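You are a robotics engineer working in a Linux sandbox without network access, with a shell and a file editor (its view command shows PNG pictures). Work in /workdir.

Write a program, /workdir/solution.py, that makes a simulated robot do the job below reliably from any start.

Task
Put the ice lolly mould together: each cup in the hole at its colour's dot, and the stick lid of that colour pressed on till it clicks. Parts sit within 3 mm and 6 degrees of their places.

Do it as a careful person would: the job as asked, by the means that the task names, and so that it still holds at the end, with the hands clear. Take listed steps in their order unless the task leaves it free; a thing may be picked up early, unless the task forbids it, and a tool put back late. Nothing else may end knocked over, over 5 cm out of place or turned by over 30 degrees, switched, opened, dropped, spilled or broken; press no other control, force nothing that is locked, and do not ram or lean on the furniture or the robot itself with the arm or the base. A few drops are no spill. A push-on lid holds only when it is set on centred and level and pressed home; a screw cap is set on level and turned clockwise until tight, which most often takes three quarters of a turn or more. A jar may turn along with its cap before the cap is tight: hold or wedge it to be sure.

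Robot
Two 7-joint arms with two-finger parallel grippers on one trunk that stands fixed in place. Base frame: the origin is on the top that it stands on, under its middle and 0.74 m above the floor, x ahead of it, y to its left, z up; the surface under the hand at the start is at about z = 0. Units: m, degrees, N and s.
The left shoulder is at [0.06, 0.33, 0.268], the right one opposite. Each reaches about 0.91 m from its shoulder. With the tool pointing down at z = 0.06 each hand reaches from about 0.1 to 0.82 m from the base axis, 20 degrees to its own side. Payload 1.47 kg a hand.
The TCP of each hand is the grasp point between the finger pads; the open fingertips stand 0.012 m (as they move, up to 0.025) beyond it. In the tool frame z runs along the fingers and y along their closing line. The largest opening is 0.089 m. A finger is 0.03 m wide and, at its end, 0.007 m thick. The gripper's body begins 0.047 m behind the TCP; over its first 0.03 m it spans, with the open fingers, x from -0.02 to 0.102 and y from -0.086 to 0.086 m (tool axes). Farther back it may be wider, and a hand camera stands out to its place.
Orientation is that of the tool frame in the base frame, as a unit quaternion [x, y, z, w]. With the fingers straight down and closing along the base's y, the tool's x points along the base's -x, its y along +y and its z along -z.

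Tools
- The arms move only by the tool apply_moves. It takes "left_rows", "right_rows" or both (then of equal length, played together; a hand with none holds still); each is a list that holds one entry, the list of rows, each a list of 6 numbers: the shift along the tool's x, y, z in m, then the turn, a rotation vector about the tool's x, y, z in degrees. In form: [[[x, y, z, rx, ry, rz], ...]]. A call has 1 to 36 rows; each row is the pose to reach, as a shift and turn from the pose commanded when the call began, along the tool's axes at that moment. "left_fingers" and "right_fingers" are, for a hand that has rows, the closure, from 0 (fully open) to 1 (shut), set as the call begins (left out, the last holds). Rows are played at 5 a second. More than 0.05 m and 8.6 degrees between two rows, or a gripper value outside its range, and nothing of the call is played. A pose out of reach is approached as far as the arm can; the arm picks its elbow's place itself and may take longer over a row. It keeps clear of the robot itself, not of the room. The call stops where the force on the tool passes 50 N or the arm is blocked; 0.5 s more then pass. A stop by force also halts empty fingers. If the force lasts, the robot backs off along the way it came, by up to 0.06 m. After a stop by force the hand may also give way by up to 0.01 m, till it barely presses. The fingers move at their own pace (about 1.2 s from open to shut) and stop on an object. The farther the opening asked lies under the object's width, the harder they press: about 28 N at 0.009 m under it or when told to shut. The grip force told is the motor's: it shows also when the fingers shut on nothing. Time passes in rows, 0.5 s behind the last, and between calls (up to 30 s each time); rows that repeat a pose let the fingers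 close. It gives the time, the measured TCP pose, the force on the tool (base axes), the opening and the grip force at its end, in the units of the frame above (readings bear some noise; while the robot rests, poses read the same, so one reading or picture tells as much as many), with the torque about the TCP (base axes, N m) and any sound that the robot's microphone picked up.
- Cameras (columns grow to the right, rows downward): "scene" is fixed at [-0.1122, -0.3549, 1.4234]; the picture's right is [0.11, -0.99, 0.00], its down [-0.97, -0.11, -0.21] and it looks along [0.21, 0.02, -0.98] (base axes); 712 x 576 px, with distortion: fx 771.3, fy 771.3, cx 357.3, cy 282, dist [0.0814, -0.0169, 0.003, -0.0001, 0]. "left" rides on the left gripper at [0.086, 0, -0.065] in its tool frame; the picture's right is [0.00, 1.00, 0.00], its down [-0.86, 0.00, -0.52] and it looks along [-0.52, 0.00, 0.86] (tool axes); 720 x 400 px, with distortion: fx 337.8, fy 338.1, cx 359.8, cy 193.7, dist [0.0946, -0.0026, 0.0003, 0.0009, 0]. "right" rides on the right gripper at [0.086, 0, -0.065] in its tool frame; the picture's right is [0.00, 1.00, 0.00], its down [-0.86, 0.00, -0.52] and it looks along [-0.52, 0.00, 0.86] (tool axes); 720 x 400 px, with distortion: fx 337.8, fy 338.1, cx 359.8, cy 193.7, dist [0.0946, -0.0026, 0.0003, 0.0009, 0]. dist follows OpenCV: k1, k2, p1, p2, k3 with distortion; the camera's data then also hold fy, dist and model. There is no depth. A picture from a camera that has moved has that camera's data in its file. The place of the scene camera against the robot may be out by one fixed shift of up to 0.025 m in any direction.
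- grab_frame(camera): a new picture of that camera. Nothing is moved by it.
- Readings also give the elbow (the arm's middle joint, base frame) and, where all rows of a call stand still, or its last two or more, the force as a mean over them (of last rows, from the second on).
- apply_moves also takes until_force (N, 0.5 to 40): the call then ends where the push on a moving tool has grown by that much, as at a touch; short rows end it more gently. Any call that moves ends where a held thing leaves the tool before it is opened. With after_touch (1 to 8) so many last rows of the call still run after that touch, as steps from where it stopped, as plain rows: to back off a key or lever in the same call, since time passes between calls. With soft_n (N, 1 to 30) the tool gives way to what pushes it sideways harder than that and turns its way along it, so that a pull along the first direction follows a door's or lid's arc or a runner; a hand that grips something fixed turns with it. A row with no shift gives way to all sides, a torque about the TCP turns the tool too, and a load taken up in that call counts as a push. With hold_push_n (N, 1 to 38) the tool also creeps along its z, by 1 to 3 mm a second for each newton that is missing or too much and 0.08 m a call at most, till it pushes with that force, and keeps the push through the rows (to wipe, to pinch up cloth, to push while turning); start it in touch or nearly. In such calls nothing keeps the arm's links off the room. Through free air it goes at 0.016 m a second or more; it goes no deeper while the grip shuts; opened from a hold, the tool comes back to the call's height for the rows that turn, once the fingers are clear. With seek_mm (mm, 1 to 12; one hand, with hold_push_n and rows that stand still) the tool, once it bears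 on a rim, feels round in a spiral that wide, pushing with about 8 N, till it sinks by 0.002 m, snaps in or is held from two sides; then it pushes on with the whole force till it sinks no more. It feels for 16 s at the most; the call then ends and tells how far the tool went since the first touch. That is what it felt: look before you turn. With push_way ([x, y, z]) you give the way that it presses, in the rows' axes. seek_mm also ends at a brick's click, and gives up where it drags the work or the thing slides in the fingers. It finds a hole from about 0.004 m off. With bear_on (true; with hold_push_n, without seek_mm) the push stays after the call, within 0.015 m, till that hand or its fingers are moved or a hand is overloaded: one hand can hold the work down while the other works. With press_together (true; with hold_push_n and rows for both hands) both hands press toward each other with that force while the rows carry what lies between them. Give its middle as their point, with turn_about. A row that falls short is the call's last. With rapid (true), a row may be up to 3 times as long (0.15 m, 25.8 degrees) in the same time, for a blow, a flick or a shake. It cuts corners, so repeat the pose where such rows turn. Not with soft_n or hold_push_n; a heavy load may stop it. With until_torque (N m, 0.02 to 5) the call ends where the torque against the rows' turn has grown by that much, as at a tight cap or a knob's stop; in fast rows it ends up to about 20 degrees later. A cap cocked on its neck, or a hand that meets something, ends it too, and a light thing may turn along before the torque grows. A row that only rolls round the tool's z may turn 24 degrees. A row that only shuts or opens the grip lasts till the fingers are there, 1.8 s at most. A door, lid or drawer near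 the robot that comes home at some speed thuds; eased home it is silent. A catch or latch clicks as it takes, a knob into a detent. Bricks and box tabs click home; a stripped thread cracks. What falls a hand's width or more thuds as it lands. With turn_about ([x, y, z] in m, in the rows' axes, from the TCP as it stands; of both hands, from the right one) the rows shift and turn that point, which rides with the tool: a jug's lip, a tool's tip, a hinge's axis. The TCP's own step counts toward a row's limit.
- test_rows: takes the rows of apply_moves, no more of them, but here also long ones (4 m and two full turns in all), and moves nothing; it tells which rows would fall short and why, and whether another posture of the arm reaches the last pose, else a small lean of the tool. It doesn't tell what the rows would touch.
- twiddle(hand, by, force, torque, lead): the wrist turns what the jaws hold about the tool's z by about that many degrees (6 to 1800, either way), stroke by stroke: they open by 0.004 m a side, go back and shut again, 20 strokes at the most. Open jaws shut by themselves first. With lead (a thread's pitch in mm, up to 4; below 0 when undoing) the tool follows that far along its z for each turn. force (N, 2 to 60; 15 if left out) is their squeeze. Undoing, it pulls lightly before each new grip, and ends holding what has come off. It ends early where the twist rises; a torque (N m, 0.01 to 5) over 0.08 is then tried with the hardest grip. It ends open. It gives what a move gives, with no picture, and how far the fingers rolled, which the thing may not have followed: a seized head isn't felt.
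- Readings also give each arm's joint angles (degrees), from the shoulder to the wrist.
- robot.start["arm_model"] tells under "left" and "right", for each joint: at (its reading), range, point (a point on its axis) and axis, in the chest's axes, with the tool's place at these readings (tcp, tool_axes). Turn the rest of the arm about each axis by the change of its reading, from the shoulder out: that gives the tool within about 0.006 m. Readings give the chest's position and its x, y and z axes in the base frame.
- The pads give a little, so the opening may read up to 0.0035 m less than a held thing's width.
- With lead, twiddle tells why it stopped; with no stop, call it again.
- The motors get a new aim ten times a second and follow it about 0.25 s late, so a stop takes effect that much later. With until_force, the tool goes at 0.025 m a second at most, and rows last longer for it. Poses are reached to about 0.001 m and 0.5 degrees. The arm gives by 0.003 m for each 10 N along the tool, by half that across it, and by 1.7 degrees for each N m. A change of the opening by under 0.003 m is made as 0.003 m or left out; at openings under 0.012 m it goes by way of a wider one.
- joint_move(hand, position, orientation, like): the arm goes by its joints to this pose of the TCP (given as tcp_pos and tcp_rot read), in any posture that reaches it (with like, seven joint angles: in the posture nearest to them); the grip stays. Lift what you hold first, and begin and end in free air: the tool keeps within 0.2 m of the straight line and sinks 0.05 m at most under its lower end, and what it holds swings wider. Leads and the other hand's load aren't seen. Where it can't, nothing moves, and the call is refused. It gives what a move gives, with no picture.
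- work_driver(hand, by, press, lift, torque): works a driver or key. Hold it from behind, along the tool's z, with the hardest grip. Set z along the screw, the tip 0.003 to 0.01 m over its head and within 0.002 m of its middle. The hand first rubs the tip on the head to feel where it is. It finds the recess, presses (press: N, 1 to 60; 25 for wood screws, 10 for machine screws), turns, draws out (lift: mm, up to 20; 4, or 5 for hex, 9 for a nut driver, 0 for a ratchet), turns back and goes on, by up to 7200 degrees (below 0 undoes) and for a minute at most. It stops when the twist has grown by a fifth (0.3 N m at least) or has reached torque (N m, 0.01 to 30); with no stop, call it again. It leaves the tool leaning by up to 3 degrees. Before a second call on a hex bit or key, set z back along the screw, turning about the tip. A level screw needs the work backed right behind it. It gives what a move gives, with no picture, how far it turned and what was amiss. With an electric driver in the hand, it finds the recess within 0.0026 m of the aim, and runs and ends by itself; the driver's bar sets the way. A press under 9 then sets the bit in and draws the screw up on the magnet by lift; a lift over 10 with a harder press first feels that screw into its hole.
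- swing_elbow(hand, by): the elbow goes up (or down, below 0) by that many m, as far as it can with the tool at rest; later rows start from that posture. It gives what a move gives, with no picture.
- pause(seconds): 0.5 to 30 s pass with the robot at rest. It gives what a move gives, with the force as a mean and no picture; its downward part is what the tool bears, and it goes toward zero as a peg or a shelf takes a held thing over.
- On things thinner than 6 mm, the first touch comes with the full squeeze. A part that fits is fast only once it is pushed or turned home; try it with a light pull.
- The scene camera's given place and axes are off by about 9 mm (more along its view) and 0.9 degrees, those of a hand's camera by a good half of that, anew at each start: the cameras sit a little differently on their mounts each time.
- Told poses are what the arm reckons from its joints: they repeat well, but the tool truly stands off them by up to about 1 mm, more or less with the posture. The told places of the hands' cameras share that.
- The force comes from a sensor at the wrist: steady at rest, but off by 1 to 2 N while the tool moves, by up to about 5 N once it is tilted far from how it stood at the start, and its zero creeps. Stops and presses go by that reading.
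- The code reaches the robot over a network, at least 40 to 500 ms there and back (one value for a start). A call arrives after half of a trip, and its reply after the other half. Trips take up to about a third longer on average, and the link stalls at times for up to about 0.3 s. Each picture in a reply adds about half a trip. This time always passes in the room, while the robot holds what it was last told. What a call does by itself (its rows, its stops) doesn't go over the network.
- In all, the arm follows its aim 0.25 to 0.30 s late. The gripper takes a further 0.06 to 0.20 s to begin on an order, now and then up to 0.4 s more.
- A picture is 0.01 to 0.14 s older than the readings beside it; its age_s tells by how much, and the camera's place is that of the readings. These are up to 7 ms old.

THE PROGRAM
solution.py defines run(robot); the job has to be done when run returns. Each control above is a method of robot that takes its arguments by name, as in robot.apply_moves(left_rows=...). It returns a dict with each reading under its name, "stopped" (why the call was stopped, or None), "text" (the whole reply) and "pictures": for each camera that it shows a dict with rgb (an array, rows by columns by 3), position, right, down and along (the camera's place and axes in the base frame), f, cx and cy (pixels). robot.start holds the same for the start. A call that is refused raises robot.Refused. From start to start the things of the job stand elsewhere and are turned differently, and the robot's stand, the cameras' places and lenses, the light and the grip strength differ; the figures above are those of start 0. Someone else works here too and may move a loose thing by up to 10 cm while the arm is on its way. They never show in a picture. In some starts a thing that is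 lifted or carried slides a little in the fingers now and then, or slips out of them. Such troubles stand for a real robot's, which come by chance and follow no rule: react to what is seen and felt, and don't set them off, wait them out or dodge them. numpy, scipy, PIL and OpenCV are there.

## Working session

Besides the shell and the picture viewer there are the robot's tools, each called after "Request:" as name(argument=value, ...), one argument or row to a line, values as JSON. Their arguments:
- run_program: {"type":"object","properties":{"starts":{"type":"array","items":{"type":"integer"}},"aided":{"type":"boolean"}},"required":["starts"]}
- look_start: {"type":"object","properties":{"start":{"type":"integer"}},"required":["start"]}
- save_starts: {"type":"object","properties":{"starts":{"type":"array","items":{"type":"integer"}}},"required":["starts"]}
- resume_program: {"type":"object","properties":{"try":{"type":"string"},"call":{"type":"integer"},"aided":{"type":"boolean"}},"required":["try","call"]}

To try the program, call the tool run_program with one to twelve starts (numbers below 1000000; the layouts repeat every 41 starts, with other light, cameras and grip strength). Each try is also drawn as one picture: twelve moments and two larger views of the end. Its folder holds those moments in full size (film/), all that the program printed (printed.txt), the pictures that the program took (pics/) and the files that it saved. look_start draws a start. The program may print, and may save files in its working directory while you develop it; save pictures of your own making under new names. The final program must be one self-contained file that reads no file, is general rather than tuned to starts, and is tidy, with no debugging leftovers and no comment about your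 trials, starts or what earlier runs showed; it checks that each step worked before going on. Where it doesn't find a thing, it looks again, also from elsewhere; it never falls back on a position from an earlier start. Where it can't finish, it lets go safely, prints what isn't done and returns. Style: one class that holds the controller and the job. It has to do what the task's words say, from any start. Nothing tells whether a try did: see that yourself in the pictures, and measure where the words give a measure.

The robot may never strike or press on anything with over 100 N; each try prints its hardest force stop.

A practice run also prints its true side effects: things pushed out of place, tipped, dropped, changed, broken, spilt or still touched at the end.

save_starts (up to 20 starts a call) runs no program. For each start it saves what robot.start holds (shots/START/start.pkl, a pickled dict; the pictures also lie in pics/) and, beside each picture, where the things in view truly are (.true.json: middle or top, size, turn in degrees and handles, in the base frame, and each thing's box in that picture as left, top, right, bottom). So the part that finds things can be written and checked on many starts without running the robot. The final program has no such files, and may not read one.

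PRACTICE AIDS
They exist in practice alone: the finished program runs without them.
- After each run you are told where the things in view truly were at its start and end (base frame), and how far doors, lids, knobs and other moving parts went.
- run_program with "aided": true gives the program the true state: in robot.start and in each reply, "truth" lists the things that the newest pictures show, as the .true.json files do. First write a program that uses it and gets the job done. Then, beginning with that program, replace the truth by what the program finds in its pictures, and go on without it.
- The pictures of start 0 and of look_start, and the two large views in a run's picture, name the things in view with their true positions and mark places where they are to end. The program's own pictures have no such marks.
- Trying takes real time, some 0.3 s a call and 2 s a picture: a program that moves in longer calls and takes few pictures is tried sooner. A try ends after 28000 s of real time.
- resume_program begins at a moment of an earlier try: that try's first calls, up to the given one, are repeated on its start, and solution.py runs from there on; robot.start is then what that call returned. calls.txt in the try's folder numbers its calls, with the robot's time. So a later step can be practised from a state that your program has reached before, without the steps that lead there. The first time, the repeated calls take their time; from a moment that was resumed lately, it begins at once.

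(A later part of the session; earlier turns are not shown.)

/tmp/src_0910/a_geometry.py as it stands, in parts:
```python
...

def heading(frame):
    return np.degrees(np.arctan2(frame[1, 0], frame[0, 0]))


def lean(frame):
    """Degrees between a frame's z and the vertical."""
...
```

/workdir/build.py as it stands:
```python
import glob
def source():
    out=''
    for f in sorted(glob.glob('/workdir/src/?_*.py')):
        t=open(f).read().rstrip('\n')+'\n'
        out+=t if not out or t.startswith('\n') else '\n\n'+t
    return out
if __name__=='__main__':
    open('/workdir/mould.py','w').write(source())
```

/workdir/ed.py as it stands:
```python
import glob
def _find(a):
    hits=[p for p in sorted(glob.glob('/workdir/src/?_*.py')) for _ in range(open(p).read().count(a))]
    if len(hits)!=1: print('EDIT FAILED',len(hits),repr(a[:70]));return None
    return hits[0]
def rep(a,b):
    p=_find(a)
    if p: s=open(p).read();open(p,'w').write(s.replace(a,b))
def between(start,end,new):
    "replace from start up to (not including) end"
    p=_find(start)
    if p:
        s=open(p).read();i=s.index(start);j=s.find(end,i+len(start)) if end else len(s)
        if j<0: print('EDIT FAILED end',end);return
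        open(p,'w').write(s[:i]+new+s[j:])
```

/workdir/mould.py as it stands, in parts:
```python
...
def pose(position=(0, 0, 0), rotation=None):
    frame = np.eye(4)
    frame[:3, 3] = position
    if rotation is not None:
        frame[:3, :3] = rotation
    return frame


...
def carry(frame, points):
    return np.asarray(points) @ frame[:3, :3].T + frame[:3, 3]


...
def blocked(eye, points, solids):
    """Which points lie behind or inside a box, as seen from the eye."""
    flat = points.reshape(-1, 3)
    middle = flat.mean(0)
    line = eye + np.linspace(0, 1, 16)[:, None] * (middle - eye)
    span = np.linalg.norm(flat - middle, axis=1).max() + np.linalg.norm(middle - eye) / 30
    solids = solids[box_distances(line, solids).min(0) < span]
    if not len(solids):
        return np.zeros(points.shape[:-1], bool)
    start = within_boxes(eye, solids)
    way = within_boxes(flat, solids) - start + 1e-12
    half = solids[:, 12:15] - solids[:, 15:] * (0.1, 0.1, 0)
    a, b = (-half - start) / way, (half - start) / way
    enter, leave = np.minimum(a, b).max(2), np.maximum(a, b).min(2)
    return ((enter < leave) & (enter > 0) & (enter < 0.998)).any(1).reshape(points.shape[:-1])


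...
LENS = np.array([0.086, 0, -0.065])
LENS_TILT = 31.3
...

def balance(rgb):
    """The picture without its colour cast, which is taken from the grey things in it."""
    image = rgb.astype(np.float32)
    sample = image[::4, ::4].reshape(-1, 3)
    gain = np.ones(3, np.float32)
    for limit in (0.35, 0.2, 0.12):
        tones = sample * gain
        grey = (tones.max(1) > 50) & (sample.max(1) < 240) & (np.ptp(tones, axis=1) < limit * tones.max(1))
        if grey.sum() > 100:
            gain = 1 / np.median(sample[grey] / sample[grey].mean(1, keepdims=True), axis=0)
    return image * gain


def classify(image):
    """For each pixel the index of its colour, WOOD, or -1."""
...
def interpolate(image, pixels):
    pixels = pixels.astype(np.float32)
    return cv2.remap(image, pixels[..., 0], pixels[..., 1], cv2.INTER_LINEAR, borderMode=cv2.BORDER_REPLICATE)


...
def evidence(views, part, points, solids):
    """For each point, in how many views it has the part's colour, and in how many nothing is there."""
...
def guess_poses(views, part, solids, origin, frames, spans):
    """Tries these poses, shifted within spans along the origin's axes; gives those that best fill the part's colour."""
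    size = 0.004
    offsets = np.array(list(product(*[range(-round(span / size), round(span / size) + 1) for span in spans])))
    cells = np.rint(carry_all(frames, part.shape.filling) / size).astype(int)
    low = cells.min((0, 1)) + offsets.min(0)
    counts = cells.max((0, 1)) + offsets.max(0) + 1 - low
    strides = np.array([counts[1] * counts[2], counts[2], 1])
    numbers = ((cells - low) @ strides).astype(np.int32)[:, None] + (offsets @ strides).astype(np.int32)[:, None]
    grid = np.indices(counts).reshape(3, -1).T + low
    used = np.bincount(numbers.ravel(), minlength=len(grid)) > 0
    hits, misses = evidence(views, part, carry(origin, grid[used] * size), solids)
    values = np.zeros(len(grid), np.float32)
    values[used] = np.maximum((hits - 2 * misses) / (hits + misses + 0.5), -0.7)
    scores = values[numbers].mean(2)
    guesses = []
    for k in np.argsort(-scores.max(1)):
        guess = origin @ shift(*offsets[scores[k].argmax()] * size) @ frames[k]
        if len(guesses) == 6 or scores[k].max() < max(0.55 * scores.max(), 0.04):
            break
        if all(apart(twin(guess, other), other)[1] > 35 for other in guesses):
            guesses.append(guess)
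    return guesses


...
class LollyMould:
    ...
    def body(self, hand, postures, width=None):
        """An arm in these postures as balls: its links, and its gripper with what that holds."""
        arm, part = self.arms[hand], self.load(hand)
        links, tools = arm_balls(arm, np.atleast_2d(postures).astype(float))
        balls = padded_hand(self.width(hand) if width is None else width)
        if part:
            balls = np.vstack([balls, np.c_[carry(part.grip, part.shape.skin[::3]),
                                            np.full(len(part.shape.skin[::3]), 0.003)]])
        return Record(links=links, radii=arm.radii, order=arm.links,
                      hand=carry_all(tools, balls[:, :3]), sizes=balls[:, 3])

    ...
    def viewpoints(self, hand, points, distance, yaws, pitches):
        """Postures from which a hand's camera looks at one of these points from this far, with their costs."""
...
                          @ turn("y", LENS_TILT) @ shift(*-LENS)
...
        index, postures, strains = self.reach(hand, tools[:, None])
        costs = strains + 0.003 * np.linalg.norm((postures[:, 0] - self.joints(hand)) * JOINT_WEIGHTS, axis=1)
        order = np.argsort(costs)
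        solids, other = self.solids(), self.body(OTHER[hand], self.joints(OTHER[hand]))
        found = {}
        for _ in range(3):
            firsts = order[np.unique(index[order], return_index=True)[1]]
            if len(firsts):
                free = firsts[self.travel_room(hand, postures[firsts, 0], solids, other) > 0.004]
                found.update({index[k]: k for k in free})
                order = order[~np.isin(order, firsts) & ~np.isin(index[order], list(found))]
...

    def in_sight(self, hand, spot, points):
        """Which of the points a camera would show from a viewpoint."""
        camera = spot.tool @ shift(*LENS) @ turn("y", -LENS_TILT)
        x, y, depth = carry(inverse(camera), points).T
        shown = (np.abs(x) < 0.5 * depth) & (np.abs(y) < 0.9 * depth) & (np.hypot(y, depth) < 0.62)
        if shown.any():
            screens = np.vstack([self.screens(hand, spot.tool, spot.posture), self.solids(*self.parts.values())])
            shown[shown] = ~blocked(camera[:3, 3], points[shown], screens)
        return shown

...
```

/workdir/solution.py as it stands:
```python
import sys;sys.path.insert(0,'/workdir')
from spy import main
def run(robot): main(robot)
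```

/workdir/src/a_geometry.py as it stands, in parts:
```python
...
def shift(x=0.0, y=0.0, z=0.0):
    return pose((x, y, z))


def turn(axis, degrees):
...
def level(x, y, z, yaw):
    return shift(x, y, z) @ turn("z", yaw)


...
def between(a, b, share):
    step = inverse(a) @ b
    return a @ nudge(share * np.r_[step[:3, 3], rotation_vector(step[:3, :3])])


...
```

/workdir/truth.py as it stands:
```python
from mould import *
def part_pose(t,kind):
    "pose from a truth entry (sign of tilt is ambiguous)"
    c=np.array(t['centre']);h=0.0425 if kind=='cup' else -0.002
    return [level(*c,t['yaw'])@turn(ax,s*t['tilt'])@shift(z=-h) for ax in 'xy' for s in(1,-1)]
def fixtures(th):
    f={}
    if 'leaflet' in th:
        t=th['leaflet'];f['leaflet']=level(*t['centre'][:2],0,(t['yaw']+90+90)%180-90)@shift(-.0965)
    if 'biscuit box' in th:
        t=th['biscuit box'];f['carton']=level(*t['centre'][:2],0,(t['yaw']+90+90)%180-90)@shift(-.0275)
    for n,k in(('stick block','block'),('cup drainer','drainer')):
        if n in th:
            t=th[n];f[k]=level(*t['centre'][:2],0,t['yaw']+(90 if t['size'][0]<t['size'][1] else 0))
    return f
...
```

```bash
cd /workdir && cat > /tmp/e6.py <<'EOF'
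from ed import *
rep('''def heading(frame):
    return np.degrees(np.arctan2(frame[1, 0], frame[0, 0]))


''','')
rep('''        return Record(links=links, radii=arm.radii, order=arm.links, tools=tools,
''','''        return Record(links=links, radii=arm.radii, order=arm.links,
''')
between('''        return [Record(posture=postures[k, 0], tool=tools[number], yaw''','''
    def in_sight''','''        return [Record(posture=postures[k, 0], tool=tools[number], cost=costs[k]) for number, k in found.items()]
''')
rep('''        aims = list(product(points, yaws, pitches))
        tools = np.array([level(*point, yaw) @ turn("y", 180 + pitch) @ turn("y", -LENS_TILT) @ shift(z=-distance)
                          @ turn("y", LENS_TILT) @ shift(*-LENS) for point, yaw, pitch in aims])
''','''        tools = np.array([level(*point, yaw) @ turn("y", 180 + pitch - LENS_TILT) @ shift(z=-distance)
                          @ turn("y", LENS_TILT) @ shift(*-LENS)
                          for point, yaw, pitch in product(points, yaws, pitches)])
''')
EOF
grep -c 'def heading' src/a_geometry.py && PYTHONPATH=. python /tmp/e6.py; python build.py; grep -q 'def heading' truth.py || echo 'def heading(f): return np.degrees(np.arctan2(f[1,0],f[0,0]))' >> truth.py; python unused.py; awk 'length>120' mould.py; grep -n -A22 'def viewpoints' mould.py
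```

```text
1
def __init__
1219:    def viewpoints(self, hand, points, distance, yaws, pitches):
1220-        """Postures from which a hand's camera looks at one of these points from this far, with their costs."""
1221-        tools = np.array([level(*point, yaw) @ turn("y", 180 + pitch - LENS_TILT) @ shift(z=-distance)
1222-                          @ turn("y", LENS_TILT) @ shift(*-LENS)
1223-                          for point, yaw, pitch in product(points, yaws, pitches)])
1224-        index, postures, strains = self.reach(hand, tools[:, None])
1225-        costs = strains + 0.003 * np.linalg.norm((postures[:, 0] - self.joints(hand)) * JOINT_WEIGHTS, axis=1)
1226-        order = np.argsort(costs)
1227-        solids, other = self.solids(), self.body(OTHER[hand], self.joints(OTHER[hand]))
1228-        found = {}
1229-        for _ in range(3):
1230-            firsts = order[np.unique(index[order], return_index=True)[1]]
1231-            if len(firsts):
1232-                free = firsts[self.travel_room(hand, postures[firsts, 0], solids, other) > 0.004]
1233-                found.update({index[k]: k for k in free})
1234-                order = order[~np.isin(order, firsts) & ~np.isin(index[order], list(found))]
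1235-        return [Record(posture=postures[k, 0], tool=tools[number], cost=costs[k]) for number, k in found.items()]
1236-
1237-    def in_sight(self, hand, spot, points):
1238-        """Which of the points a camera would show from a viewpoint."""
1239-        camera = spot.tool @ shift(*LENS) @ turn("y", -LENS_TILT)
1240-        x, y, depth = carry(inverse(camera), points).T
1241-        shown = (np.abs(x) < 0.5 * depth) & (np.abs(y) < 0.9 * depth) & (np.hypot(y, depth) < 0.62)
```

```bash
cd /workdir && cp mould.py solution.py && mkdir -p versions && cp mould.py versions/v026.py && python -c "
import solution
print([(s,s%41) for s in (5004,5007,5016,5017,5020,5022,5027,5031,5034,5035,5039,5041)])"
```

```text
[(5004, 2), (5007, 5), (5016, 14), (5017, 15), (5020, 18), (5022, 20), (5027, 25), (5031, 29), (5034, 32), (5035, 33), (5039, 37), (5041, 39)]
```

Request:
run_program(
  starts=[5004,5007,5016,5017,5020,5022,5027,5031,5034,5035,5039,5041],
)

```text
start 5004: the program ran to its end; ended at 1027 s after 522 calls; force stops 0; side effects: none; picture: runs/026_start5004/film.png
truly, at the start (base frame, m): lolly stand middle [0.31, -0.146, 0.033], turned -63.0 degrees; red lolly cup middle [0.29, 0.109, 0.048], turned -92.0 degrees; yellow lolly cup middle [0.223, 0.197, 0.048], turned -92.0 degrees; blue lolly cup middle [0.459, 0.104, 0.043], turned 2.0 degrees; green lolly cup middle [0.474, -0.017, 0.043], turned 107.0 degrees; purple lolly cup middle [0.293, 0.195, 0.048], turned -92.0 degrees; orange lolly cup middle [0.321, 0.021, 0.043], turned 180.0 degrees; red stick lid middle [0.5, -0.378, 0.02], turned -129.0 degrees; yellow stick lid middle [0.244, -0.606, 0.02], turned -79.0 degrees; blue stick lid middle [0.248, -0.47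, 0.054], turned 23.0 degrees; green stick lid middle [0.182, -0.32, 0.02], turned -62.0 degrees; purple stick lid middle [0.404, -0.432, 0.054], turned -92.0 degrees; orange stick lid middle [0.337, -0.344, 0.054], turned -92.0 degrees; stick block middle [0.336, -0.387, 0.028], turned -92.0 degrees; leaflet middle [0.627, -0.088, 0.133], turned -90.0 degrees; cup drainer middle [0.292, 0.152, 0.012], turned -92.0 degrees
truly, at the end (base frame, m): lolly stand middle [0.31, -0.146, 0.033], turned -63.0 degrees; red lolly cup middle [0.306, -0.07, 0.054], turned 117.0 degrees; yellow lolly cup middle [0.338, -0.131, 0.054], turned -62.0 degrees; blue lolly cup middle [0.367, -0.192, 0.054], turned -63.0 degrees; green lolly cup middle [0.252, -0.098, 0.054], turned -63.0 degrees; purple lolly cup middle [0.282, -0.161, 0.054], turned -63.0 degrees; orange lolly cup middle [0.312, -0.221, 0.054], turned -63.0 degrees; red stick lid middle [0.306, -0.07, 0.087], turned -62.0 degrees; yellow stick lid middle [0.338, -0.131, 0.087], turned 119.0 degrees; blue stick lid middle [0.367, -0.192, 0.087], turned 117.0 degrees; green stick lid middle [0.252, -0.098, 0.087], turned 118.0 degrees; purple stick lid middle [0.282, -0.161, 0.087], turned 116.0 degrees; orange stick lid middle [0.312, -0.221, 0.087], turned -63.0 degrees
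no hand gets at the green lid
The mould is put together.

start 5007: the program ran to its end; ended at 1010 s after 555 calls; force stops 0; side effects: none; picture: runs/026_start5007/film.png
truly, at the start (base frame, m): lolly stand middle [0.282, 0.032, 0.033], turned 23.0 degrees; red lolly cup middle [0.354, 0.204, 0.048], turned -96.0 degrees; yellow lolly cup middle [0.192, 0.356, 0.015], turned -63.0 degrees; blue lolly cup middle [0.437, 0.39, 0.043], turned 7.0 degrees; green lolly cup middle [0.424, 0.198, 0.048], turned -96.0 degrees; purple lolly cup middle [0.232, 0.445, 0.043], turned 37.0 degrees; orange lolly cup middle [0.196, 0.24, 0.043], turned -68.0 degrees; red stick lid middle [0.487, -0.202, 0.02], turned 40.0 degrees; yellow stick lid middle [0.376, -0.404, 0.02], turned 70.0 degrees; blue stick lid middle [0.252, -0.389, 0.02], turned 60.0 degrees; green stick lid middle [0.265, -0.157, 0.052], turned 106.0 degrees; purple stick lid middle [0.601, -0.194, 0.02], turned 164.0 degrees; orange stick lid middle [0.36, -0.133, 0.02], turned 80.0 degrees; cup drainer middle [0.358, 0.247, 0.012], turned -96.0 degrees; stick block middle [0.34, -0.25, 0.028], turned -90.0 degrees; leaflet middle [0.656, 0.118, 0.133], turned -88.0 degrees
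truly, at the end (base frame, m): lolly stand middle [0.282, 0.032, 0.033], turned 23.0 degrees; red lolly cup middle [0.208, 0.036, 0.054], turned -158.0 degrees; yellow lolly cup middle [0.27, 0.061, 0.054], turned 23.0 degrees; blue lolly cup middle [0.332, 0.088, 0.054], turned 23.0 degrees; green lolly cup middle [0.231, -0.021, 0.054], turned -156.0 degrees; purple lolly cup middle [0.294, 0.004, 0.054], turned 24.0 degrees; orange lolly cup middle [0.357, 0.031, 0.054], turned -159.0 degrees; red stick lid middle [0.208, 0.036, 0.087], turned 22.0 degrees; yellow stick lid middle [0.27, 0.061, 0.087], turned -156.0 degrees; blue stick lid middle [0.332, 0.088, 0.087], turned -156.0 degrees; green stick lid middle [0.231, -0.021, 0.087], turned 23.0 degrees; purple stick lid middle [0.294, 0.004, 0.087], turned 25.0 degrees; orange stick lid middle [0.357, 0.031, 0.087], turned -160.0 degrees
The mould is put together.

start 5016: the program did not end by itself; ended at 550 s after 338 calls; force stops 0; side effects: none; picture: runs/026_start5016/film.png
truly, at the start (base frame, m): lolly stand middle [0.371, 0.101, 0.033], turned 166.0 degrees; red lolly cup middle [0.331, 0.227, 0.043], turned 180.0 degrees; yellow lolly cup middle [0.085, 0.216, 0.043], turned -67.0 degrees; blue lolly cup middle [0.515, 0.38, 0.043], turned -169.0 degrees; green lolly cup middle [0.493, 0.285, 0.043], turned 85.0 degrees; purple lolly cup middle [0.34, 0.363, 0.048], turned -90.0 degrees; orange lolly cup middle [0.27, 0.277, 0.048], turned -90.0 degrees; red stick lid middle [0.457, -0.075, 0.02], turned 19.0 degrees; yellow stick lid middle [0.257, -0.286, 0.054], turned -79.0 degrees; blue stick lid middle [0.188, -0.299, 0.054], turned -79.0 degrees;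 green stick lid middle [0.103, -0.045, 0.02], turned -95.0 degrees; purple stick lid middle [0.44, -0.236, 0.02], turned 35.0 degrees; orange stick lid middle [0.242, -0.202, 0.054], turned -79.0 degrees; cup drainer middle [0.34, 0.32, 0.012], turned -90.0 degrees; leaflet middle [0.651, 0.08, 0.133], turned -88.0 degrees; stick block middle [0.249, -0.244, 0.028], turned -79.0 degrees
truly, at the end (base frame, m): lolly stand middle [0.371, 0.101, 0.033], turned 166.0 degrees; red lolly cup middle [0.43, 0.055, 0.054], turned 168.0 degrees; yellow lolly cup middle [0.364, 0.071, 0.054], turned -14.0 degrees; blue lolly cup middle [0.298, 0.087, 0.054], turned -15.0 degrees; green lolly cup middle [0.445, 0.115, 0.054], turned 166.0 degrees; purple lolly cup middle [0.379, 0.131, 0.054], turned -13.0 degrees; orange lolly cup middle [0.313, 0.147, 0.054], turned -14.0 degrees; red stick lid middle [0.194, 0.026, 0.02], turned -136.0 degrees; yellow stick lid middle [0.364, 0.071, 0.087], turned 166.0 degrees; blue stick lid middle [0.298, 0.087, 0.087], turned 165.0 degrees; green stick lid middle [0.103, -0.045, 0.02], turned -95.0 degrees; purple stick lid middle [0.44, -0.236, 0.02], turned 35.0 degrees; orange stick lid middle [0.242, -0.202, 0.054], turned -79.0 degrees; leaflet middle [0.651, 0.08, 0.133], turned -88.0 degrees; stick block middle [0.249, -0.244, 0.028], turned -79.0 degrees; cup drainer middle [0.34, 0.32, 0.012], turned -90.0 degrees
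the left arm was stopped: stopped (left hand): the held thing left the tool; the commanded pose is now the measured one

start 5017: the program ran to its end; ended at 917 s after 556 calls; force stops 0; side effects: none; picture: runs/026_start5017/film.png
truly, at the start (base frame, m): lolly stand middle [0.408, -0.242, 0.033], turned 0.0 degrees; red lolly cup middle [0.236, -0.229, 0.043], turned 142.0 degrees; blue lolly cup middle [0.41, 0.063, 0.048], turned -90.0 degrees; green lolly cup middle [0.447, -0.088, 0.043], turned -99.0 degrees; purple lolly cup middle [0.34, 0.063, 0.048], turned -90.0 degrees; orange lolly cup middle [0.27, -0.023, 0.048], turned -90.0 degrees; red stick lid middle [0.424, -0.376, 0.02], turned 145.0 degrees; yellow stick lid middle [0.206, -0.76, 0.03], turned 95.0 degrees; blue stick lid middle [0.147, -0.532, 0.054], turned -100.0 degrees; green stick lid middle [0.161, -0.447, 0.054], turned -100.0 degrees; purple stick lid middle [0.513, -0.579, 0.02], turned 51.0 degrees; orange stick lid middle [0.23, -0.459, 0.054], turned -100.0 degrees; cup drainer middle [0.34, 0.02, 0.012], turned -90.0 degrees; leaflet middle [0.646, -0.184, 0.133], turned -94.0 degrees; stick block middle [0.223, -0.501, 0.028], turned -100.0 degrees
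truly, at the end (base frame, m): lolly stand middle [0.408, -0.242, 0.033], turned 0.0 degrees; red lolly cup middle [0.34, -0.211, 0.054], turned -179.0 degrees; yellow lolly cup middle [0.408, -0.211, 0.054], turned -179.0 degrees; blue lolly cup middle [0.475, -0.212, 0.054], turned -179.0 degrees; green lolly cup middle [0.339, -0.274, 0.054], turned -179.0 degrees; purple lolly cup middle [0.408, -0.273, 0.054], turned -179.0 degrees; orange lolly cup middle [0.475, -0.273, 0.054], turned -179.0 degrees; red stick lid middle [0.34, -0.211, 0.087], turned -178.0 degrees; yellow stick lid middle [0.408, -0.211, 0.087], turned -178.0 degrees; blue stick lid middle [0.475, -0.212, 0.087], turned -179.0 degrees; green stick lid middle [0.339, -0.274, 0.087], turned -177.0 degrees; purple stick lid middle [0.408, -0.273, 0.087], turned 0.0 degrees; orange stick lid middle [0.475, -0.273, 0.087], turned 0.0 degrees
The mould is put together.

start 5020: the program ran to its end; ended at 869 s after 490 calls; force stops 0; side effects: none; picture: runs/026_start5020/film.png
truly, at the start (base frame, m): lolly stand middle [0.262, 0.04, 0.033], turned 24.0 degrees; red lolly cup middle [0.34, 0.227, 0.048], turned -90.0 degrees; yellow lolly cup middle [0.177, 0.384, 0.043], turned 51.0 degrees; blue lolly cup middle [0.497, 0.29, 0.043], turned 107.0 degrees; green lolly cup middle [0.41, 0.227, 0.048], turned -90.0 degrees; purple lolly cup middle [0.34, 0.313, 0.048], turned -90.0 degrees; orange lolly cup middle [0.165, 0.231, 0.043], turned 33.0 degrees; red stick lid middle [0.415, -0.128, 0.02], turned 122.0 degrees; yellow stick lid middle [0.271, -0.335, 0.054], turned -102.0 degrees; blue stick lid middle [0.173, -0.277, 0.054], turned -62.0 degrees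; green stick lid middle [0.227, -0.118, 0.02], turned 166.0 degrees; purple stick lid middle [0.339, -0.35, 0.054], turned -102.0 degrees; orange stick lid middle [0.289, -0.251, 0.054], turned -102.0 degrees; stick block middle [0.28, -0.293, 0.028], turned -102.0 degrees; cup drainer middle [0.34, 0.27, 0.012], turned -90.0 degrees; leaflet middle [0.641, 0.043, 0.133], turned -91.0 degrees
truly, at the end (base frame, m): lolly stand middle [0.262, 0.04, 0.033], turned 24.0 degrees; red lolly cup middle [0.187, 0.04, 0.054], turned -155.0 degrees; yellow lolly cup middle [0.249, 0.067, 0.054], turned 24.0 degrees; blue lolly cup middle [0.312, 0.095, 0.054], turned 24.0 degrees; green lolly cup middle [0.212, -0.017, 0.054], turned -157.0 degrees; purple lolly cup middle [0.274, 0.011, 0.054], turned -156.0 degrees; orange lolly cup middle [0.337, 0.04, 0.054], turned 26.0 degrees; red stick lid middle [0.187, 0.04, 0.087], turned -153.0 degrees; yellow stick lid middle [0.249, 0.067, 0.087], turned 25.0 degrees; blue stick lid middle [0.312, 0.095, 0.087], turned -156.0 degrees; green stick lid middle [0.212, -0.017, 0.087], turned -156.0 degrees; purple stick lid middle [0.274, 0.011, 0.087], turned -155.0 degrees; orange stick lid middle [0.337, 0.04, 0.087], turned -153.0 degrees
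The mould is put together.

start 5022: the program ran to its end; ended at 1154 s after 542 calls; force stops 0; side effects: none; picture: runs/026_start5022/film.png
truly, at the start (base frame, m): lolly stand middle [0.271, -0.115, 0.033], turned 172.0 degrees; red lolly cup middle [0.243, 0.035, 0.048], turned -90.0 degrees; yellow lolly cup middle [0.172, 0.121, 0.048], turned -90.0 degrees; blue lolly cup middle [0.485, 0.208, 0.043], turned 57.0 degrees; green lolly cup middle [0.436, 0.053, 0.043], turned -87.0 degrees; purple lolly cup middle [0.327, 0.246, 0.043], turned -67.0 degrees; orange lolly cup middle [0.173, 0.035, 0.048], turned -90.0 degrees; red stick lid middle [0.478, -0.293, 0.02], turned 43.0 degrees; yellow stick lid middle [0.34, -0.393, 0.054], turned -90.0 degrees; blue stick lid middle [0.179, -0.464, 0.02], turned 53.0 degrees; green stick lid middle [0.212, -0.268, 0.02], turned 122.0 degrees; purple stick lid middle [0.539, -0.493, 0.02], turned 119.0 degrees; orange stick lid middle [0.244, -0.174, 0.025], turned 134.0 degrees; stick block middle [0.34, -0.35, 0.028], turned -90.0 degrees; leaflet middle [0.654, -0.133, 0.133], turned -94.0 degrees; cup drainer middle [0.243, 0.078, 0.012], turned -90.0 degrees
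truly, at the end (base frame, m): lolly stand middle [0.271, -0.115, 0.033], turned 172.0 degrees; red lolly cup middle [0.335, -0.154, 0.054], turned 173.0 degrees; yellow lolly cup middle [0.266, -0.147, 0.054], turned -8.0 degrees; blue lolly cup middle [0.2, -0.136, 0.054], turned -7.0 degrees; green lolly cup middle [0.343, -0.092, 0.054], turned 173.0 degrees; purple lolly cup middle [0.275, -0.083, 0.054], turned 172.0 degrees; orange lolly cup middle [0.208, -0.074, 0.054], turned -7.0 degrees; red stick lid middle [0.335, -0.154, 0.087], turned 173.0 degrees; yellow stick lid middle [0.266, -0.147, 0.087], turned 172.0 degrees; blue stick lid middle [0.2, -0.136, 0.087], turned 172.0 degrees; green stick lid middle [0.343, -0.092, 0.087], turned 172.0 degrees; purple stick lid middle [0.275, -0.083, 0.087], turned -7.0 degrees; orange stick lid middle [0.208, -0.074, 0.087], turned 172.0 degrees
The mould is put together.

start 5027: the program ran to its end; ended at 1246 s after 603 calls; force stops 0; side effects: none; picture: runs/026_start5027/film.png
truly, at the start (base frame, m): lolly stand middle [0.263, 0.19, 0.033], turned -167.0 degrees; red lolly cup middle [0.319, 0.412, 0.048], turned -79.0 degrees; yellow lolly cup middle [0.234, 0.483, 0.048], turned -79.0 degrees; blue lolly cup middle [0.432, 0.455, 0.043], turned -58.0 degrees; green lolly cup middle [0.454, 0.181, 0.043], turned 110.0 degrees; purple lolly cup middle [0.303, 0.496, 0.048], turned -79.0 degrees; orange lolly cup middle [0.25, 0.316, 0.043], turned -172.0 degrees; red stick lid middle [0.465, 0.035, 0.02], turned 33.0 degrees; yellow stick lid middle [0.182, -0.373, 0.02], turned 105.0 degrees; blue stick lid middle [0.094, -0.17, 0.02], turned -43.0 degrees; green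 stick lid middle [0.106, -0.064, 0.02], turned 155.0 degrees; purple stick lid middle [0.464, -0.176, 0.02], turned 119.0 degrees; orange stick lid middle [0.335, 0.042, 0.02], turned -116.0 degrees; cup drainer middle [0.311, 0.454, 0.012], turned -79.0 degrees; stick block middle [0.239, -0.113, 0.028], turned -93.0 degrees; leaflet middle [0.627, 0.219, 0.133], turned -89.0 degrees
truly, at the end (base frame, m): lolly stand middle [0.263, 0.19, 0.033], turned -167.0 degrees; red lolly cup middle [0.335, 0.177, 0.054], turned -167.0 degrees; yellow lolly cup middle [0.269, 0.161, 0.054], turned 13.0 degrees; blue lolly cup middle [0.204, 0.144, 0.054], turned -167.0 degrees; green lolly cup middle [0.322, 0.235, 0.054], turned -167.0 degrees; purple lolly cup middle [0.255, 0.219, 0.054], turned -167.0 degrees; orange lolly cup middle [0.19, 0.204, 0.054], turned 15.0 degrees; red stick lid middle [0.335, 0.177, 0.087], turned -166.0 degrees; yellow stick lid middle [0.269, 0.161, 0.087], turned -167.0 degrees; blue stick lid middle [0.204, 0.144, 0.087], turned -168.0 degrees; green stick lid middle [0.322, 0.235, 0.087], turned -167.0 degrees; purple stick lid middle [0.255, 0.219, 0.087], turned 14.0 degrees; orange stick lid middle [0.19, 0.204, 0.087], turned -164.0 degrees
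the left hand missed the blue lid
The mould is put together.

start 5031: the program ran to its end; ended at 1023 s after 551 calls; force stops 0; side effects: none; picture: runs/026_start5031/film.png
truly, at the start (base frame, m): lolly stand middle [0.372, 0.032, 0.033], turned 8.0 degrees; red lolly cup middle [0.361, 0.128, 0.015], turned 175.0 degrees; yellow lolly cup middle [0.26, 0.411, 0.015], turned 10.0 degrees; blue lolly cup middle [0.463, 0.294, 0.043], turned -99.0 degrees; green lolly cup middle [0.448, 0.178, 0.043], turned -149.0 degrees; purple lolly cup middle [0.429, 0.409, 0.043], turned -33.0 degrees; orange lolly cup middle [0.189, 0.184, 0.043], turned -147.0 degrees; red stick lid middle [0.446, -0.099, 0.02], turned 109.0 degrees; yellow stick lid middle [0.34, -0.293, 0.054], turned -90.0 degrees; green stick lid middle [0.122, -0.027, 0.02], turned 142.0 degrees; purple stick lid middle [0.41, -0.293, 0.054], turned -90.0 degrees; orange stick lid middle [0.322, -0.142, 0.02], turned 103.0 degrees; cup drainer middle [0.34, 0.27, 0.012], turned -90.0 degrees; leaflet middle [0.624, 0.058, 0.133], turned -87.0 degrees; stick block middle [0.34, -0.25, 0.028], turned -90.0 degrees
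truly, at the end (base frame, m): lolly stand middle [0.372, 0.032, 0.033], turned 8.0 degrees; red lolly cup middle [0.299, 0.054, 0.054], turned -172.0 degrees; yellow lolly cup middle [0.367, 0.064, 0.054], turned 8.0 degrees; blue lolly cup middle [0.434, 0.074, 0.054], turned -172.0 degrees; green lolly cup middle [0.309, -0.009, 0.054], turned -172.0 degrees; purple lolly cup middle [0.376, 0.001, 0.054], turned 7.0 degrees; orange lolly cup middle [0.443, 0.012, 0.054], turned -172.0 degrees; red stick lid middle [0.299, 0.054, 0.087], turned -173.0 degrees; yellow stick lid middle [0.367, 0.064, 0.087], turned -173.0 degrees; blue stick lid middle [0.434, 0.074, 0.087], turned -173.0 degrees; green stick lid middle [0.309, -0.009, 0.087], turned 7.0 degrees; purple stick lid middle [0.376, 0.001, 0.087], turned 7.0 degrees; orange stick lid middle [0.443, 0.012, 0.087], turned -172.0 degrees
The mould is put together.

start 5034: the program ran to its end; ended at 786 s after 470 calls; force stops 0; side effects: none; picture: runs/026_start5034/film.png
truly, at the start (base frame, m): lolly stand middle [0.229, 0.15, 0.033], turned 127.0 degrees; red lolly cup middle [0.375, 0.359, 0.048], turned -100.0 degrees; yellow lolly cup middle [0.143, 0.445, 0.043], turned 176.0 degrees; blue lolly cup middle [0.412, 0.555, 0.043], turned -55.0 degrees; green lolly cup middle [0.444, 0.347, 0.048], turned -100.0 degrees; purple lolly cup middle [0.331, 0.551, 0.043], turned 86.0 degrees; orange lolly cup middle [0.307, 0.371, 0.048], turned -100.0 degrees; red stick lid middle [0.417, -0.043, 0.054], turned -93.0 degrees; yellow stick lid middle [0.342, -0.125, 0.054], turned -93.0 degrees; blue stick lid middle [0.261, -0.168, 0.052], turned -27.0 degrees;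 green stick lid middle [0.104, -0.029, 0.02], turned 178.0 degrees; purple stick lid middle [0.282, -0.279, 0.02], turned 111.0 degrees; orange stick lid middle [0.347, -0.039, 0.054], turned -93.0 degrees; stick block middle [0.344, -0.082, 0.028], turned -93.0 degrees; leaflet middle [0.625, 0.196, 0.133], turned -85.0 degrees; cup drainer middle [0.383, 0.402, 0.012], turned -100.0 degrees
truly, at the end (base frame, m): lolly stand middle [0.229, 0.15, 0.033], turned 127.0 degrees; red lolly cup middle [0.245, 0.076, 0.054], turned -53.0 degrees; yellow lolly cup middle [0.204, 0.13, 0.054], turned 127.0 degrees; blue lolly cup middle [0.162, 0.186, 0.054], turned 126.0 degrees; green lolly cup middle [0.294, 0.114, 0.054], turned -53.0 degrees; purple lolly cup middle [0.254, 0.169, 0.054], turned -53.0 degrees; orange lolly cup middle [0.212, 0.223, 0.054], turned -52.0 degrees; red stick lid middle [0.245, 0.076, 0.087], turned -54.0 degrees; yellow stick lid middle [0.204, 0.13, 0.087], turned -54.0 degrees; blue stick lid middle [0.162, 0.186, 0.087], turned -54.0 degrees; green stick lid middle [0.294, 0.114, 0.087], turned -53.0 degrees; purple stick lid middle [0.254, 0.169, 0.087], turned -53.0 degrees; orange stick lid middle [0.212, 0.223, 0.087], turned 128.0 degrees
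The mould is put together.

start 5035: the program ran to its end; ended at 876 s after 515 calls; force stops 0; side effects: none; picture: runs/026_start5035/film.png
truly, at the start (base frame, m): lolly stand middle [0.186, 0.045, 0.033], turned 172.0 degrees; red lolly cup middle [0.401, 0.186, 0.048], turned -84.0 degrees; yellow lolly cup middle [0.274, 0.391, 0.043], turned 75.0 degrees; blue lolly cup middle [0.538, 0.373, 0.043], turned 126.0 degrees; green lolly cup middle [0.471, 0.193, 0.048], turned -84.0 degrees; purple lolly cup middle [0.366, 0.397, 0.043], turned 35.0 degrees; orange lolly cup middle [0.332, 0.179, 0.048], turned -84.0 degrees; red stick lid middle [0.493, -0.191, 0.02], turned 49.0 degrees; yellow stick lid middle [0.158, -0.501, 0.02], turned 120.0 degrees; blue stick lid middle [0.215, -0.294, 0.054], turned -118.0 degrees; green stick lid middle [0.396, -0.05, 0.02], turned 71.0 degrees; purple stick lid middle [0.473, -0.296, 0.02], turned 119.0 degrees; orange stick lid middle [0.281, -0.112, 0.02], turned 88.0 degrees; cup drainer middle [0.397, 0.229, 0.012], turned -84.0 degrees; leaflet middle [0.654, -0.103, 0.133], turned -91.0 degrees; stick block middle [0.297, -0.29, 0.028], turned -118.0 degrees
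truly, at the end (base frame, m): lolly stand middle [0.186, 0.045, 0.033], turned 172.0 degrees; red lolly cup middle [0.249, 0.006, 0.054], turned -9.0 degrees; yellow lolly cup middle [0.181, 0.016, 0.054], turned 172.0 degrees; blue lolly cup middle [0.113, 0.024, 0.054], turned 171.0 degrees; green lolly cup middle [0.257, 0.066, 0.054], turned 172.0 degrees; purple lolly cup middle [0.19, 0.077, 0.054], turned -9.0 degrees; orange lolly cup middle [0.123, 0.085, 0.054], turned -7.0 degrees; red stick lid middle [0.249, 0.006, 0.087], turned 170.0 degrees; yellow stick lid middle [0.181, 0.016, 0.087], turned -9.0 degrees; blue stick lid middle [0.113, 0.024, 0.087], turned 171.0 degrees; green stick lid middle [0.257, 0.066, 0.087], turned -9.0 degrees; purple stick lid middle [0.19, 0.077, 0.087], turned 170.0 degrees; orange stick lid middle [0.123, 0.085, 0.087], turned -7.0 degrees
The mould is put together.

start 5039: the program ran to its end; ended at 902 s after 527 calls; force stops 0; side effects: none; picture: runs/026_start5039/film.png
truly, at the start (base frame, m): lolly stand middle [0.301, -0.038, 0.033], turned -9.0 degrees; red lolly cup middle [0.34, 0.177, 0.048], turned -90.0 degrees; yellow lolly cup middle [0.292, 0.369, 0.043], turned 154.0 degrees; blue lolly cup middle [0.464, 0.338, 0.043], turned -166.0 degrees; green lolly cup middle [0.41, 0.117, 0.043], turned -168.0 degrees; purple lolly cup middle [0.34, 0.263, 0.048], turned -90.0 degrees; orange lolly cup middle [0.208, 0.11, 0.043], turned -107.0 degrees; red stick lid middle [0.472, -0.269, 0.02], turned -10.0 degrees; yellow stick lid middle [0.354, -0.39, 0.053], turned 95.0 degrees; blue stick lid middle [0.167, -0.396, 0.02], turned 47.0 degrees; green stick lid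 middle [0.149, -0.201, 0.02], turned 14.0 degrees; purple stick lid middle [0.434, -0.439, 0.02], turned -79.0 degrees; orange stick lid middle [0.35, -0.171, 0.02], turned 83.0 degrees; cup drainer middle [0.34, 0.22, 0.012], turned -90.0 degrees; stick block middle [0.34, -0.3, 0.028], turned -90.0 degrees; leaflet middle [0.629, -0.077, 0.133], turned -89.0 degrees
truly, at the end (base frame, m): lolly stand middle [0.301, -0.038, 0.033], turned -9.0 degrees; red lolly cup middle [0.239, 0.004, 0.054], turned -9.0 degrees; yellow lolly cup middle [0.306, -0.009, 0.054], turned 171.0 degrees; blue lolly cup middle [0.372, -0.017, 0.054], turned 171.0 degrees; green lolly cup middle [0.23, -0.058, 0.054], turned 171.0 degrees; purple lolly cup middle [0.296, -0.068, 0.054], turned 170.0 degrees; orange lolly cup middle [0.363, -0.078, 0.054], turned 172.0 degrees; red stick lid middle [0.239, 0.004, 0.087], turned 170.0 degrees; yellow stick lid middle [0.306, -0.009, 0.087], turned 172.0 degrees; blue stick lid middle [0.372, -0.017, 0.087], turned 170.0 degrees; green stick lid middle [0.23, -0.058, 0.087], turned 170.0 degrees; purple stick lid middle [0.296, -0.068, 0.087], turned 169.0 degrees; orange stick lid middle [0.363, -0.078, 0.087], turned 171.0 degrees
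The mould is put together.

start 5041: the program ran to its end; ended at 810 s after 489 calls; force stops 0; side effects: none; picture: runs/026_start5041/film.png
truly, at the start (base frame, m): lolly stand middle [0.225, -0.056, 0.033], turned 82.0 degrees; red lolly cup middle [0.34, 0.127, 0.048], turned -90.0 degrees; yellow lolly cup middle [0.197, 0.237, 0.043], turned 17.0 degrees; blue lolly cup middle [0.488, 0.274, 0.043], turned -33.0 degrees; green lolly cup middle [0.41, 0.127, 0.048], turned -90.0 degrees; purple lolly cup middle [0.326, 0.325, 0.043], turned -159.0 degrees; orange lolly cup middle [0.179, 0.136, 0.043], turned 75.0 degrees; red stick lid middle [0.395, -0.149, 0.02], turned 126.0 degrees; yellow stick lid middle [0.34, -0.393, 0.054], turned -90.0 degrees; blue stick lid middle [0.257, -0.467, 0.02], turned -109.0 degrees; green stick lid middle [0.232, -0.293, 0.054], turned -1.0 degrees; purple stick lid middle [0.52, -0.419, 0.02], turned 83.0 degrees; orange stick lid middle [0.34, -0.234, 0.02], turned -68.0 degrees; stick block middle [0.34, -0.35, 0.028], turned -90.0 degrees; cup drainer middle [0.34, 0.17, 0.012], turned -90.0 degrees; leaflet middle [0.629, -0.094, 0.133], turned -92.0 degrees
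truly, at the end (base frame, m): lolly stand middle [0.225, -0.056, 0.033], turned 82.0 degrees; red lolly cup middle [0.184, -0.118, 0.054], turned -98.0 degrees; yellow lolly cup middle [0.194, -0.053, 0.054], turned 84.0 degrees; blue lolly cup middle [0.203, 0.016, 0.054], turned -98.0 degrees; green lolly cup middle [0.245, -0.129, 0.054], turned -97.0 degrees; purple lolly cup middle [0.256, -0.06, 0.054], turned 83.0 degrees; orange lolly cup middle [0.265, 0.006, 0.054], turned 83.0 degrees; red stick lid middle [0.184, -0.118, 0.087], turned 82.0 degrees; yellow stick lid middle [0.194, -0.053, 0.087], turned 83.0 degrees; blue stick lid middle [0.203, 0.016, 0.087], turned -98.0 degrees; green stick lid middle [0.245, -0.129, 0.087], turned 83.0 degrees; purple stick lid middle [0.256, -0.06, 0.087], turned -98.0 degrees; orange stick lid middle [0.265, 0.006, 0.087], turned -97.0 degrees
The mould is put together.
```

```bash
cd /workdir; ls -la runs/026_start5016 | head -20; cat runs/026_start5016/printed.txt; tail -12 runs/026_start5016/calls.txt | cut -c1-260; ls -la --time-style=full-iso runs/026_start5016/pics | tail -4; ls -la --time-style=full-iso runs/026_start*/film.png; dmesg 2>/dev/null | tail -5; cat /sys/fs/cgroup/memory.events /sys/fs/cgroup/memory.max /sys/fs/cgroup/memory.peak 2>&1; free -m; df -h /workdir /tmp | cat
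```

```text
total 1508
drwxr-xr-x  4 agent agent    4096 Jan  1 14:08 .
drwxr-xr-x 86 agent agent    4096 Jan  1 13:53 ..
-rw-r--r--  1 agent agent    7741 Jan  1  1970 calls.txt
drwxr-xr-x  2 agent agent    4096 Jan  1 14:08 film
-rw-r--r--  1 agent agent 1402485 Jan  1  1970 film.png
drwxr-xr-x  2 agent agent    4096 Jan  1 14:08 pics
-rw-r--r--  1 agent agent     120 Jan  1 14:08 printed.txt
-rw-r--r--  1 agent agent  107998 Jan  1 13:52 solution.py
the left arm was stopped: stopped (left hand): the held thing left the tool; the commanded pose is now the measured one
327 531.2 s grab_frame
328 532.5 s apply_moves
329 537.6 s apply_moves
330 537.6 s grab_frame
331 540.3 s apply_moves
332 542.3 s apply_moves
333 543.9 s apply_moves
334 545.6 s apply_moves
335 545.7 s grab_frame
336 548.2 s joint_move
337 550.1 s joint_move
338 550.1 s grab_frame
-rw-r--r-- 1 agent agent    278 1970-01-01 00:00:00.000000000 +0000 377_left.json
-rw-r--r-- 1 agent agent 434606 1970-01-01 00:00:00.000000000 +0000 377_left.png
-rw-r--r-- 1 agent agent    276 1970-01-01 00:00:00.000000000 +0000 380_left.json
-rw-r--r-- 1 agent agent 442306 1970-01-01 00:00:00.000000000 +0000 380_left.png
-rw-r--r-- 1 agent agent 1497826 1970-01-01 00:00:00.000000000 +0000 runs/026_start5004/film.png
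-rw-r--r-- 1 agent agent 1482794 1970-01-01 00:00:00.000000000 +0000 runs/026_start5007/film.png
-rw-r--r-- 1 agent agent 1402485 1970-01-01 00:00:00.000000000 +0000 runs/026_start5016/film.png
-rw-r--r-- 1 agent agent 1490464 1970-01-01 00:00:00.000000000 +0000 runs/026_start5017/film.png
-rw-r--r-- 1 agent agent 1355944 1970-01-01 00:00:00.000000000 +0000 runs/026_start5020/film.png
-rw-r--r-- 1 agent agent 1536425 1970-01-01 00:00:00.000000000 +0000 runs/026_start5022/film.png
-rw-r--r-- 1 agent agent 1395793 1970-01-01 00:00:00.000000000 +0000 runs/026_start5027/film.png
-rw-r--r-- 1 agent agent 1331806 1970-01-01 00:00:00.000000000 +0000 runs/026_start5031/film.png
-rw-r--r-- 1 agent agent 1383029 1970-01-01 00:00:00.000000000 +0000 runs/026_start5034/film.png
-rw-r--r-- 1 agent agent 1463958 1970-01-01 00:00:00.000000000 +0000 runs/026_start5035/film.png
-rw-r--r-- 1 agent agent 1436408 1970-01-01 00:00:00.000000000 +0000 runs/026_start5039/film.png
-rw-r--r-- 1 agent agent 1478923 1970-01-01 00:00:00.000000000 +0000 runs/026_start5041/film.png
cat: /sys/fs/cgroup/memory.events: No such file or directory
cat: /sys/fs/cgroup/memory.max: No such file or directory
cat: /sys/fs/cgroup/memory.peak: No such file or directory
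               total        used        free      shared  buff/cache   available
Mem:            3984         349        3626          13         241        3635
Swap:              0           0           0
Filesystem      Size  Used Avail Use% Mounted on
/dev/vda        252G  7.6G   74G  10% /
/dev/vda        252G  7.6G   74G  10% /
```

```bash
cd /workdir && grep -n 'image\b' src/*.py | cut -c1-175
```

```text
src/c_vision.py:5:    image = rgb.astype(np.float32)
src/c_vision.py:6:    sample = image[::4, ::4].reshape(-1, 3)
src/c_vision.py:13:    return image * gain
src/c_vision.py:16:def classify(image):
src/c_vision.py:18:    hue, purity, value = cv2.split(cv2.cvtColor(cv2.GaussianBlur(image, (0, 0), 0.7), cv2.COLOR_RGB2HSV))
src/c_vision.py:68:def lookup(image, pixels, outside):
src/c_vision.py:70:    within = (columns >= 0) & (columns < image.shape[1]) & (rows >= 0) & (rows < image.shape[0])
src/c_vision.py:71:    values = image[np.where(within, rows, 0), np.where(within, columns, 0)]
src/c_vision.py:76:def interpolate(image, pixels):
src/c_vision.py:78:    return cv2.remap(image, pixels[..., 0], pixels[..., 1], cv2.INTER_LINEAR, borderMode=cv2.BORDER_REPLICATE)
src/c_vision.py:117:    window = interpolate(view.image, track)[rows[:, None], index[:, None] + np.arange(-5, 6)].astype(float)
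src/c_vision.py:153:            window = view.image[top:bottom, left:right]
src/c_vision.py:209:    for view, image in zip(views, images):
src/c_vision.py:211:        values = lookup(image, pixels, np.nan)
src/c_vision.py:221:            image = cv2.GaussianBlur(np.log(view.image + 8) @ np.float32(fixture.mix), (0, 0), blur)
src/c_vision.py:223:            dark = cv2.erode((view.image.max(2) < 0.3 * np.median(view.image)).astype(np.uint8), np.ones((5, 5)))
src/c_vision.py:224:            yield np.where(foreign | (cv2.dilate(dark, np.ones((11, 11))) > 0), np.nan, image)
src/c_vision.py:250:    tones = np.log(cv2.GaussianBlur(view.image, (0, 0), 1.5) + 8)
src/e_sight.py:18:        view = Record(hand=hand, told=pose(picture["position"], axes), image=balance(picture["rgb"]),
src/e_sight.py:26:        view.labels = classify(view.image)
```

```bash
cd /workdir && cat > /tmp/e7.py <<'EOF'
from ed import *
between('''def balance(rgb):''','''    gain = np.ones(3''','''def white_balance(rgb):
    """The gains that rid a picture of its colour cast, which is taken from the grey things in it."""
    sample = rgb[::4, ::4].reshape(-1, 3).astype(np.float32)
''')
rep('''    return image * gain
''','''    return gain
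''')
rep('''    window = interpolate(view.image, track)[rows[:, None], index[:, None] + np.arange(-5, 6)].astype(float)
''','''    window = interpolate(view.rgb, track)[rows[:, None], index[:, None] + np.arange(-5, 6)] * view.gain.astype(float)
''')
rep('''            window = view.image[top:bottom, left:right]
''','''            window = view.rgb[top:bottom, left:right] * view.gain
''')
between('''            image = cv2.GaussianBlur(np.log(view.image + 8)''','''
    grid = ''','''            image = view.rgb * view.gain
            tones = cv2.GaussianBlur(np.log(image + 8) @ np.float32(fixture.mix), (0, 0), blur)
            foreign = (view.labels >= 0) & (view.labels != fixture.label)
            dark = cv2.erode((image.max(2) < 0.3 * np.median(image)).astype(np.uint8), np.ones((5, 5)))
            yield np.where(foreign | (cv2.dilate(dark, np.ones((11, 11))) > 0), np.nan, tones)
''')
rep('''cv2.GaussianBlur(view.image, (0, 0), 1.5)''','''cv2.GaussianBlur(view.rgb * view.gain, (0, 0), 1.5)''')
rep('''        view = Record(hand=hand, told=pose(picture["position"], axes), image=balance(picture["rgb"]),
''','''        rgb = np.ascontiguousarray(picture["rgb"], np.uint8)
        view = Record(hand=hand, told=pose(picture["position"], axes), rgb=rgb, gain=white_balance(rgb),
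''')
rep('''classify(view.image)''','''classify(rgb * view.gain)''')
between('''    numbers = ((cells - low) @ strides)''','''    guesses = []''','''    numbers, moves = (cells - low) @ strides, (offsets @ strides)[:, None]
    grid = np.indices(counts).reshape(3, -1).T + low
    used = np.zeros(len(grid), bool)
    used[np.unique(numbers) + moves] = True
    hits, misses = evidence(views, part, carry(origin, grid[used] * size), solids)
    values = np.zeros(len(grid), np.float32)
    values[used] = np.maximum((hits - 2 * misses) / (hits + misses + 0.5), -0.7)
    scores = np.array([values[filled + moves].mean(1) for filled in numbers])
''')
rep('''    flat = points.reshape(-1, 3)
    middle = flat.mean(0)
''','''    flat = points.reshape(-1, 3)
    if len(flat) > 2000:
        return np.concatenate([blocked(eye, half, solids) for half in np.array_split(flat, 2)]).reshape(points.shape[:-1])
    middle = flat.mean(0)
''')
EOF
PYTHONPATH=. python /tmp/e7.py; python build.py; grep -n 'blocked(' src/*.py | cut -c1-160; awk 'length>120' mould.py
```

```text
src/b_models.py:52:def blocked(eye, points, solids):
src/b_models.py:56:        return np.concatenate([blocked(eye, half, solids) for half in np.array_split(flat, 2)]).reshape(points.shape[:-1])
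src/c_vision.py:260:    return blocked(view.camera[:3, 3], points, np.vstack([view.screens, solids, *loads]))
src/c_vision.py:268:    return blocked(eye, eye + 8 * (points - eye), swollen(mate, 0.0025))
src/c_vision.py:294:                    and not blocked(view.camera[:3, 3], line[4:5], prints)[0]):
src/e_sight.py:65:            shown[shown] = ~blocked(camera[:3, 3], points[shown], screens)
src/f_plan.py:97:                hidden = blocked(carry(near, LENS), carry(part.pose, part.shape.filling), solids).mean()
        return np.concatenate([blocked(eye, half, solids) for half in np.array_split(flat, 2)]).reshape(points.shape[:-1])
```

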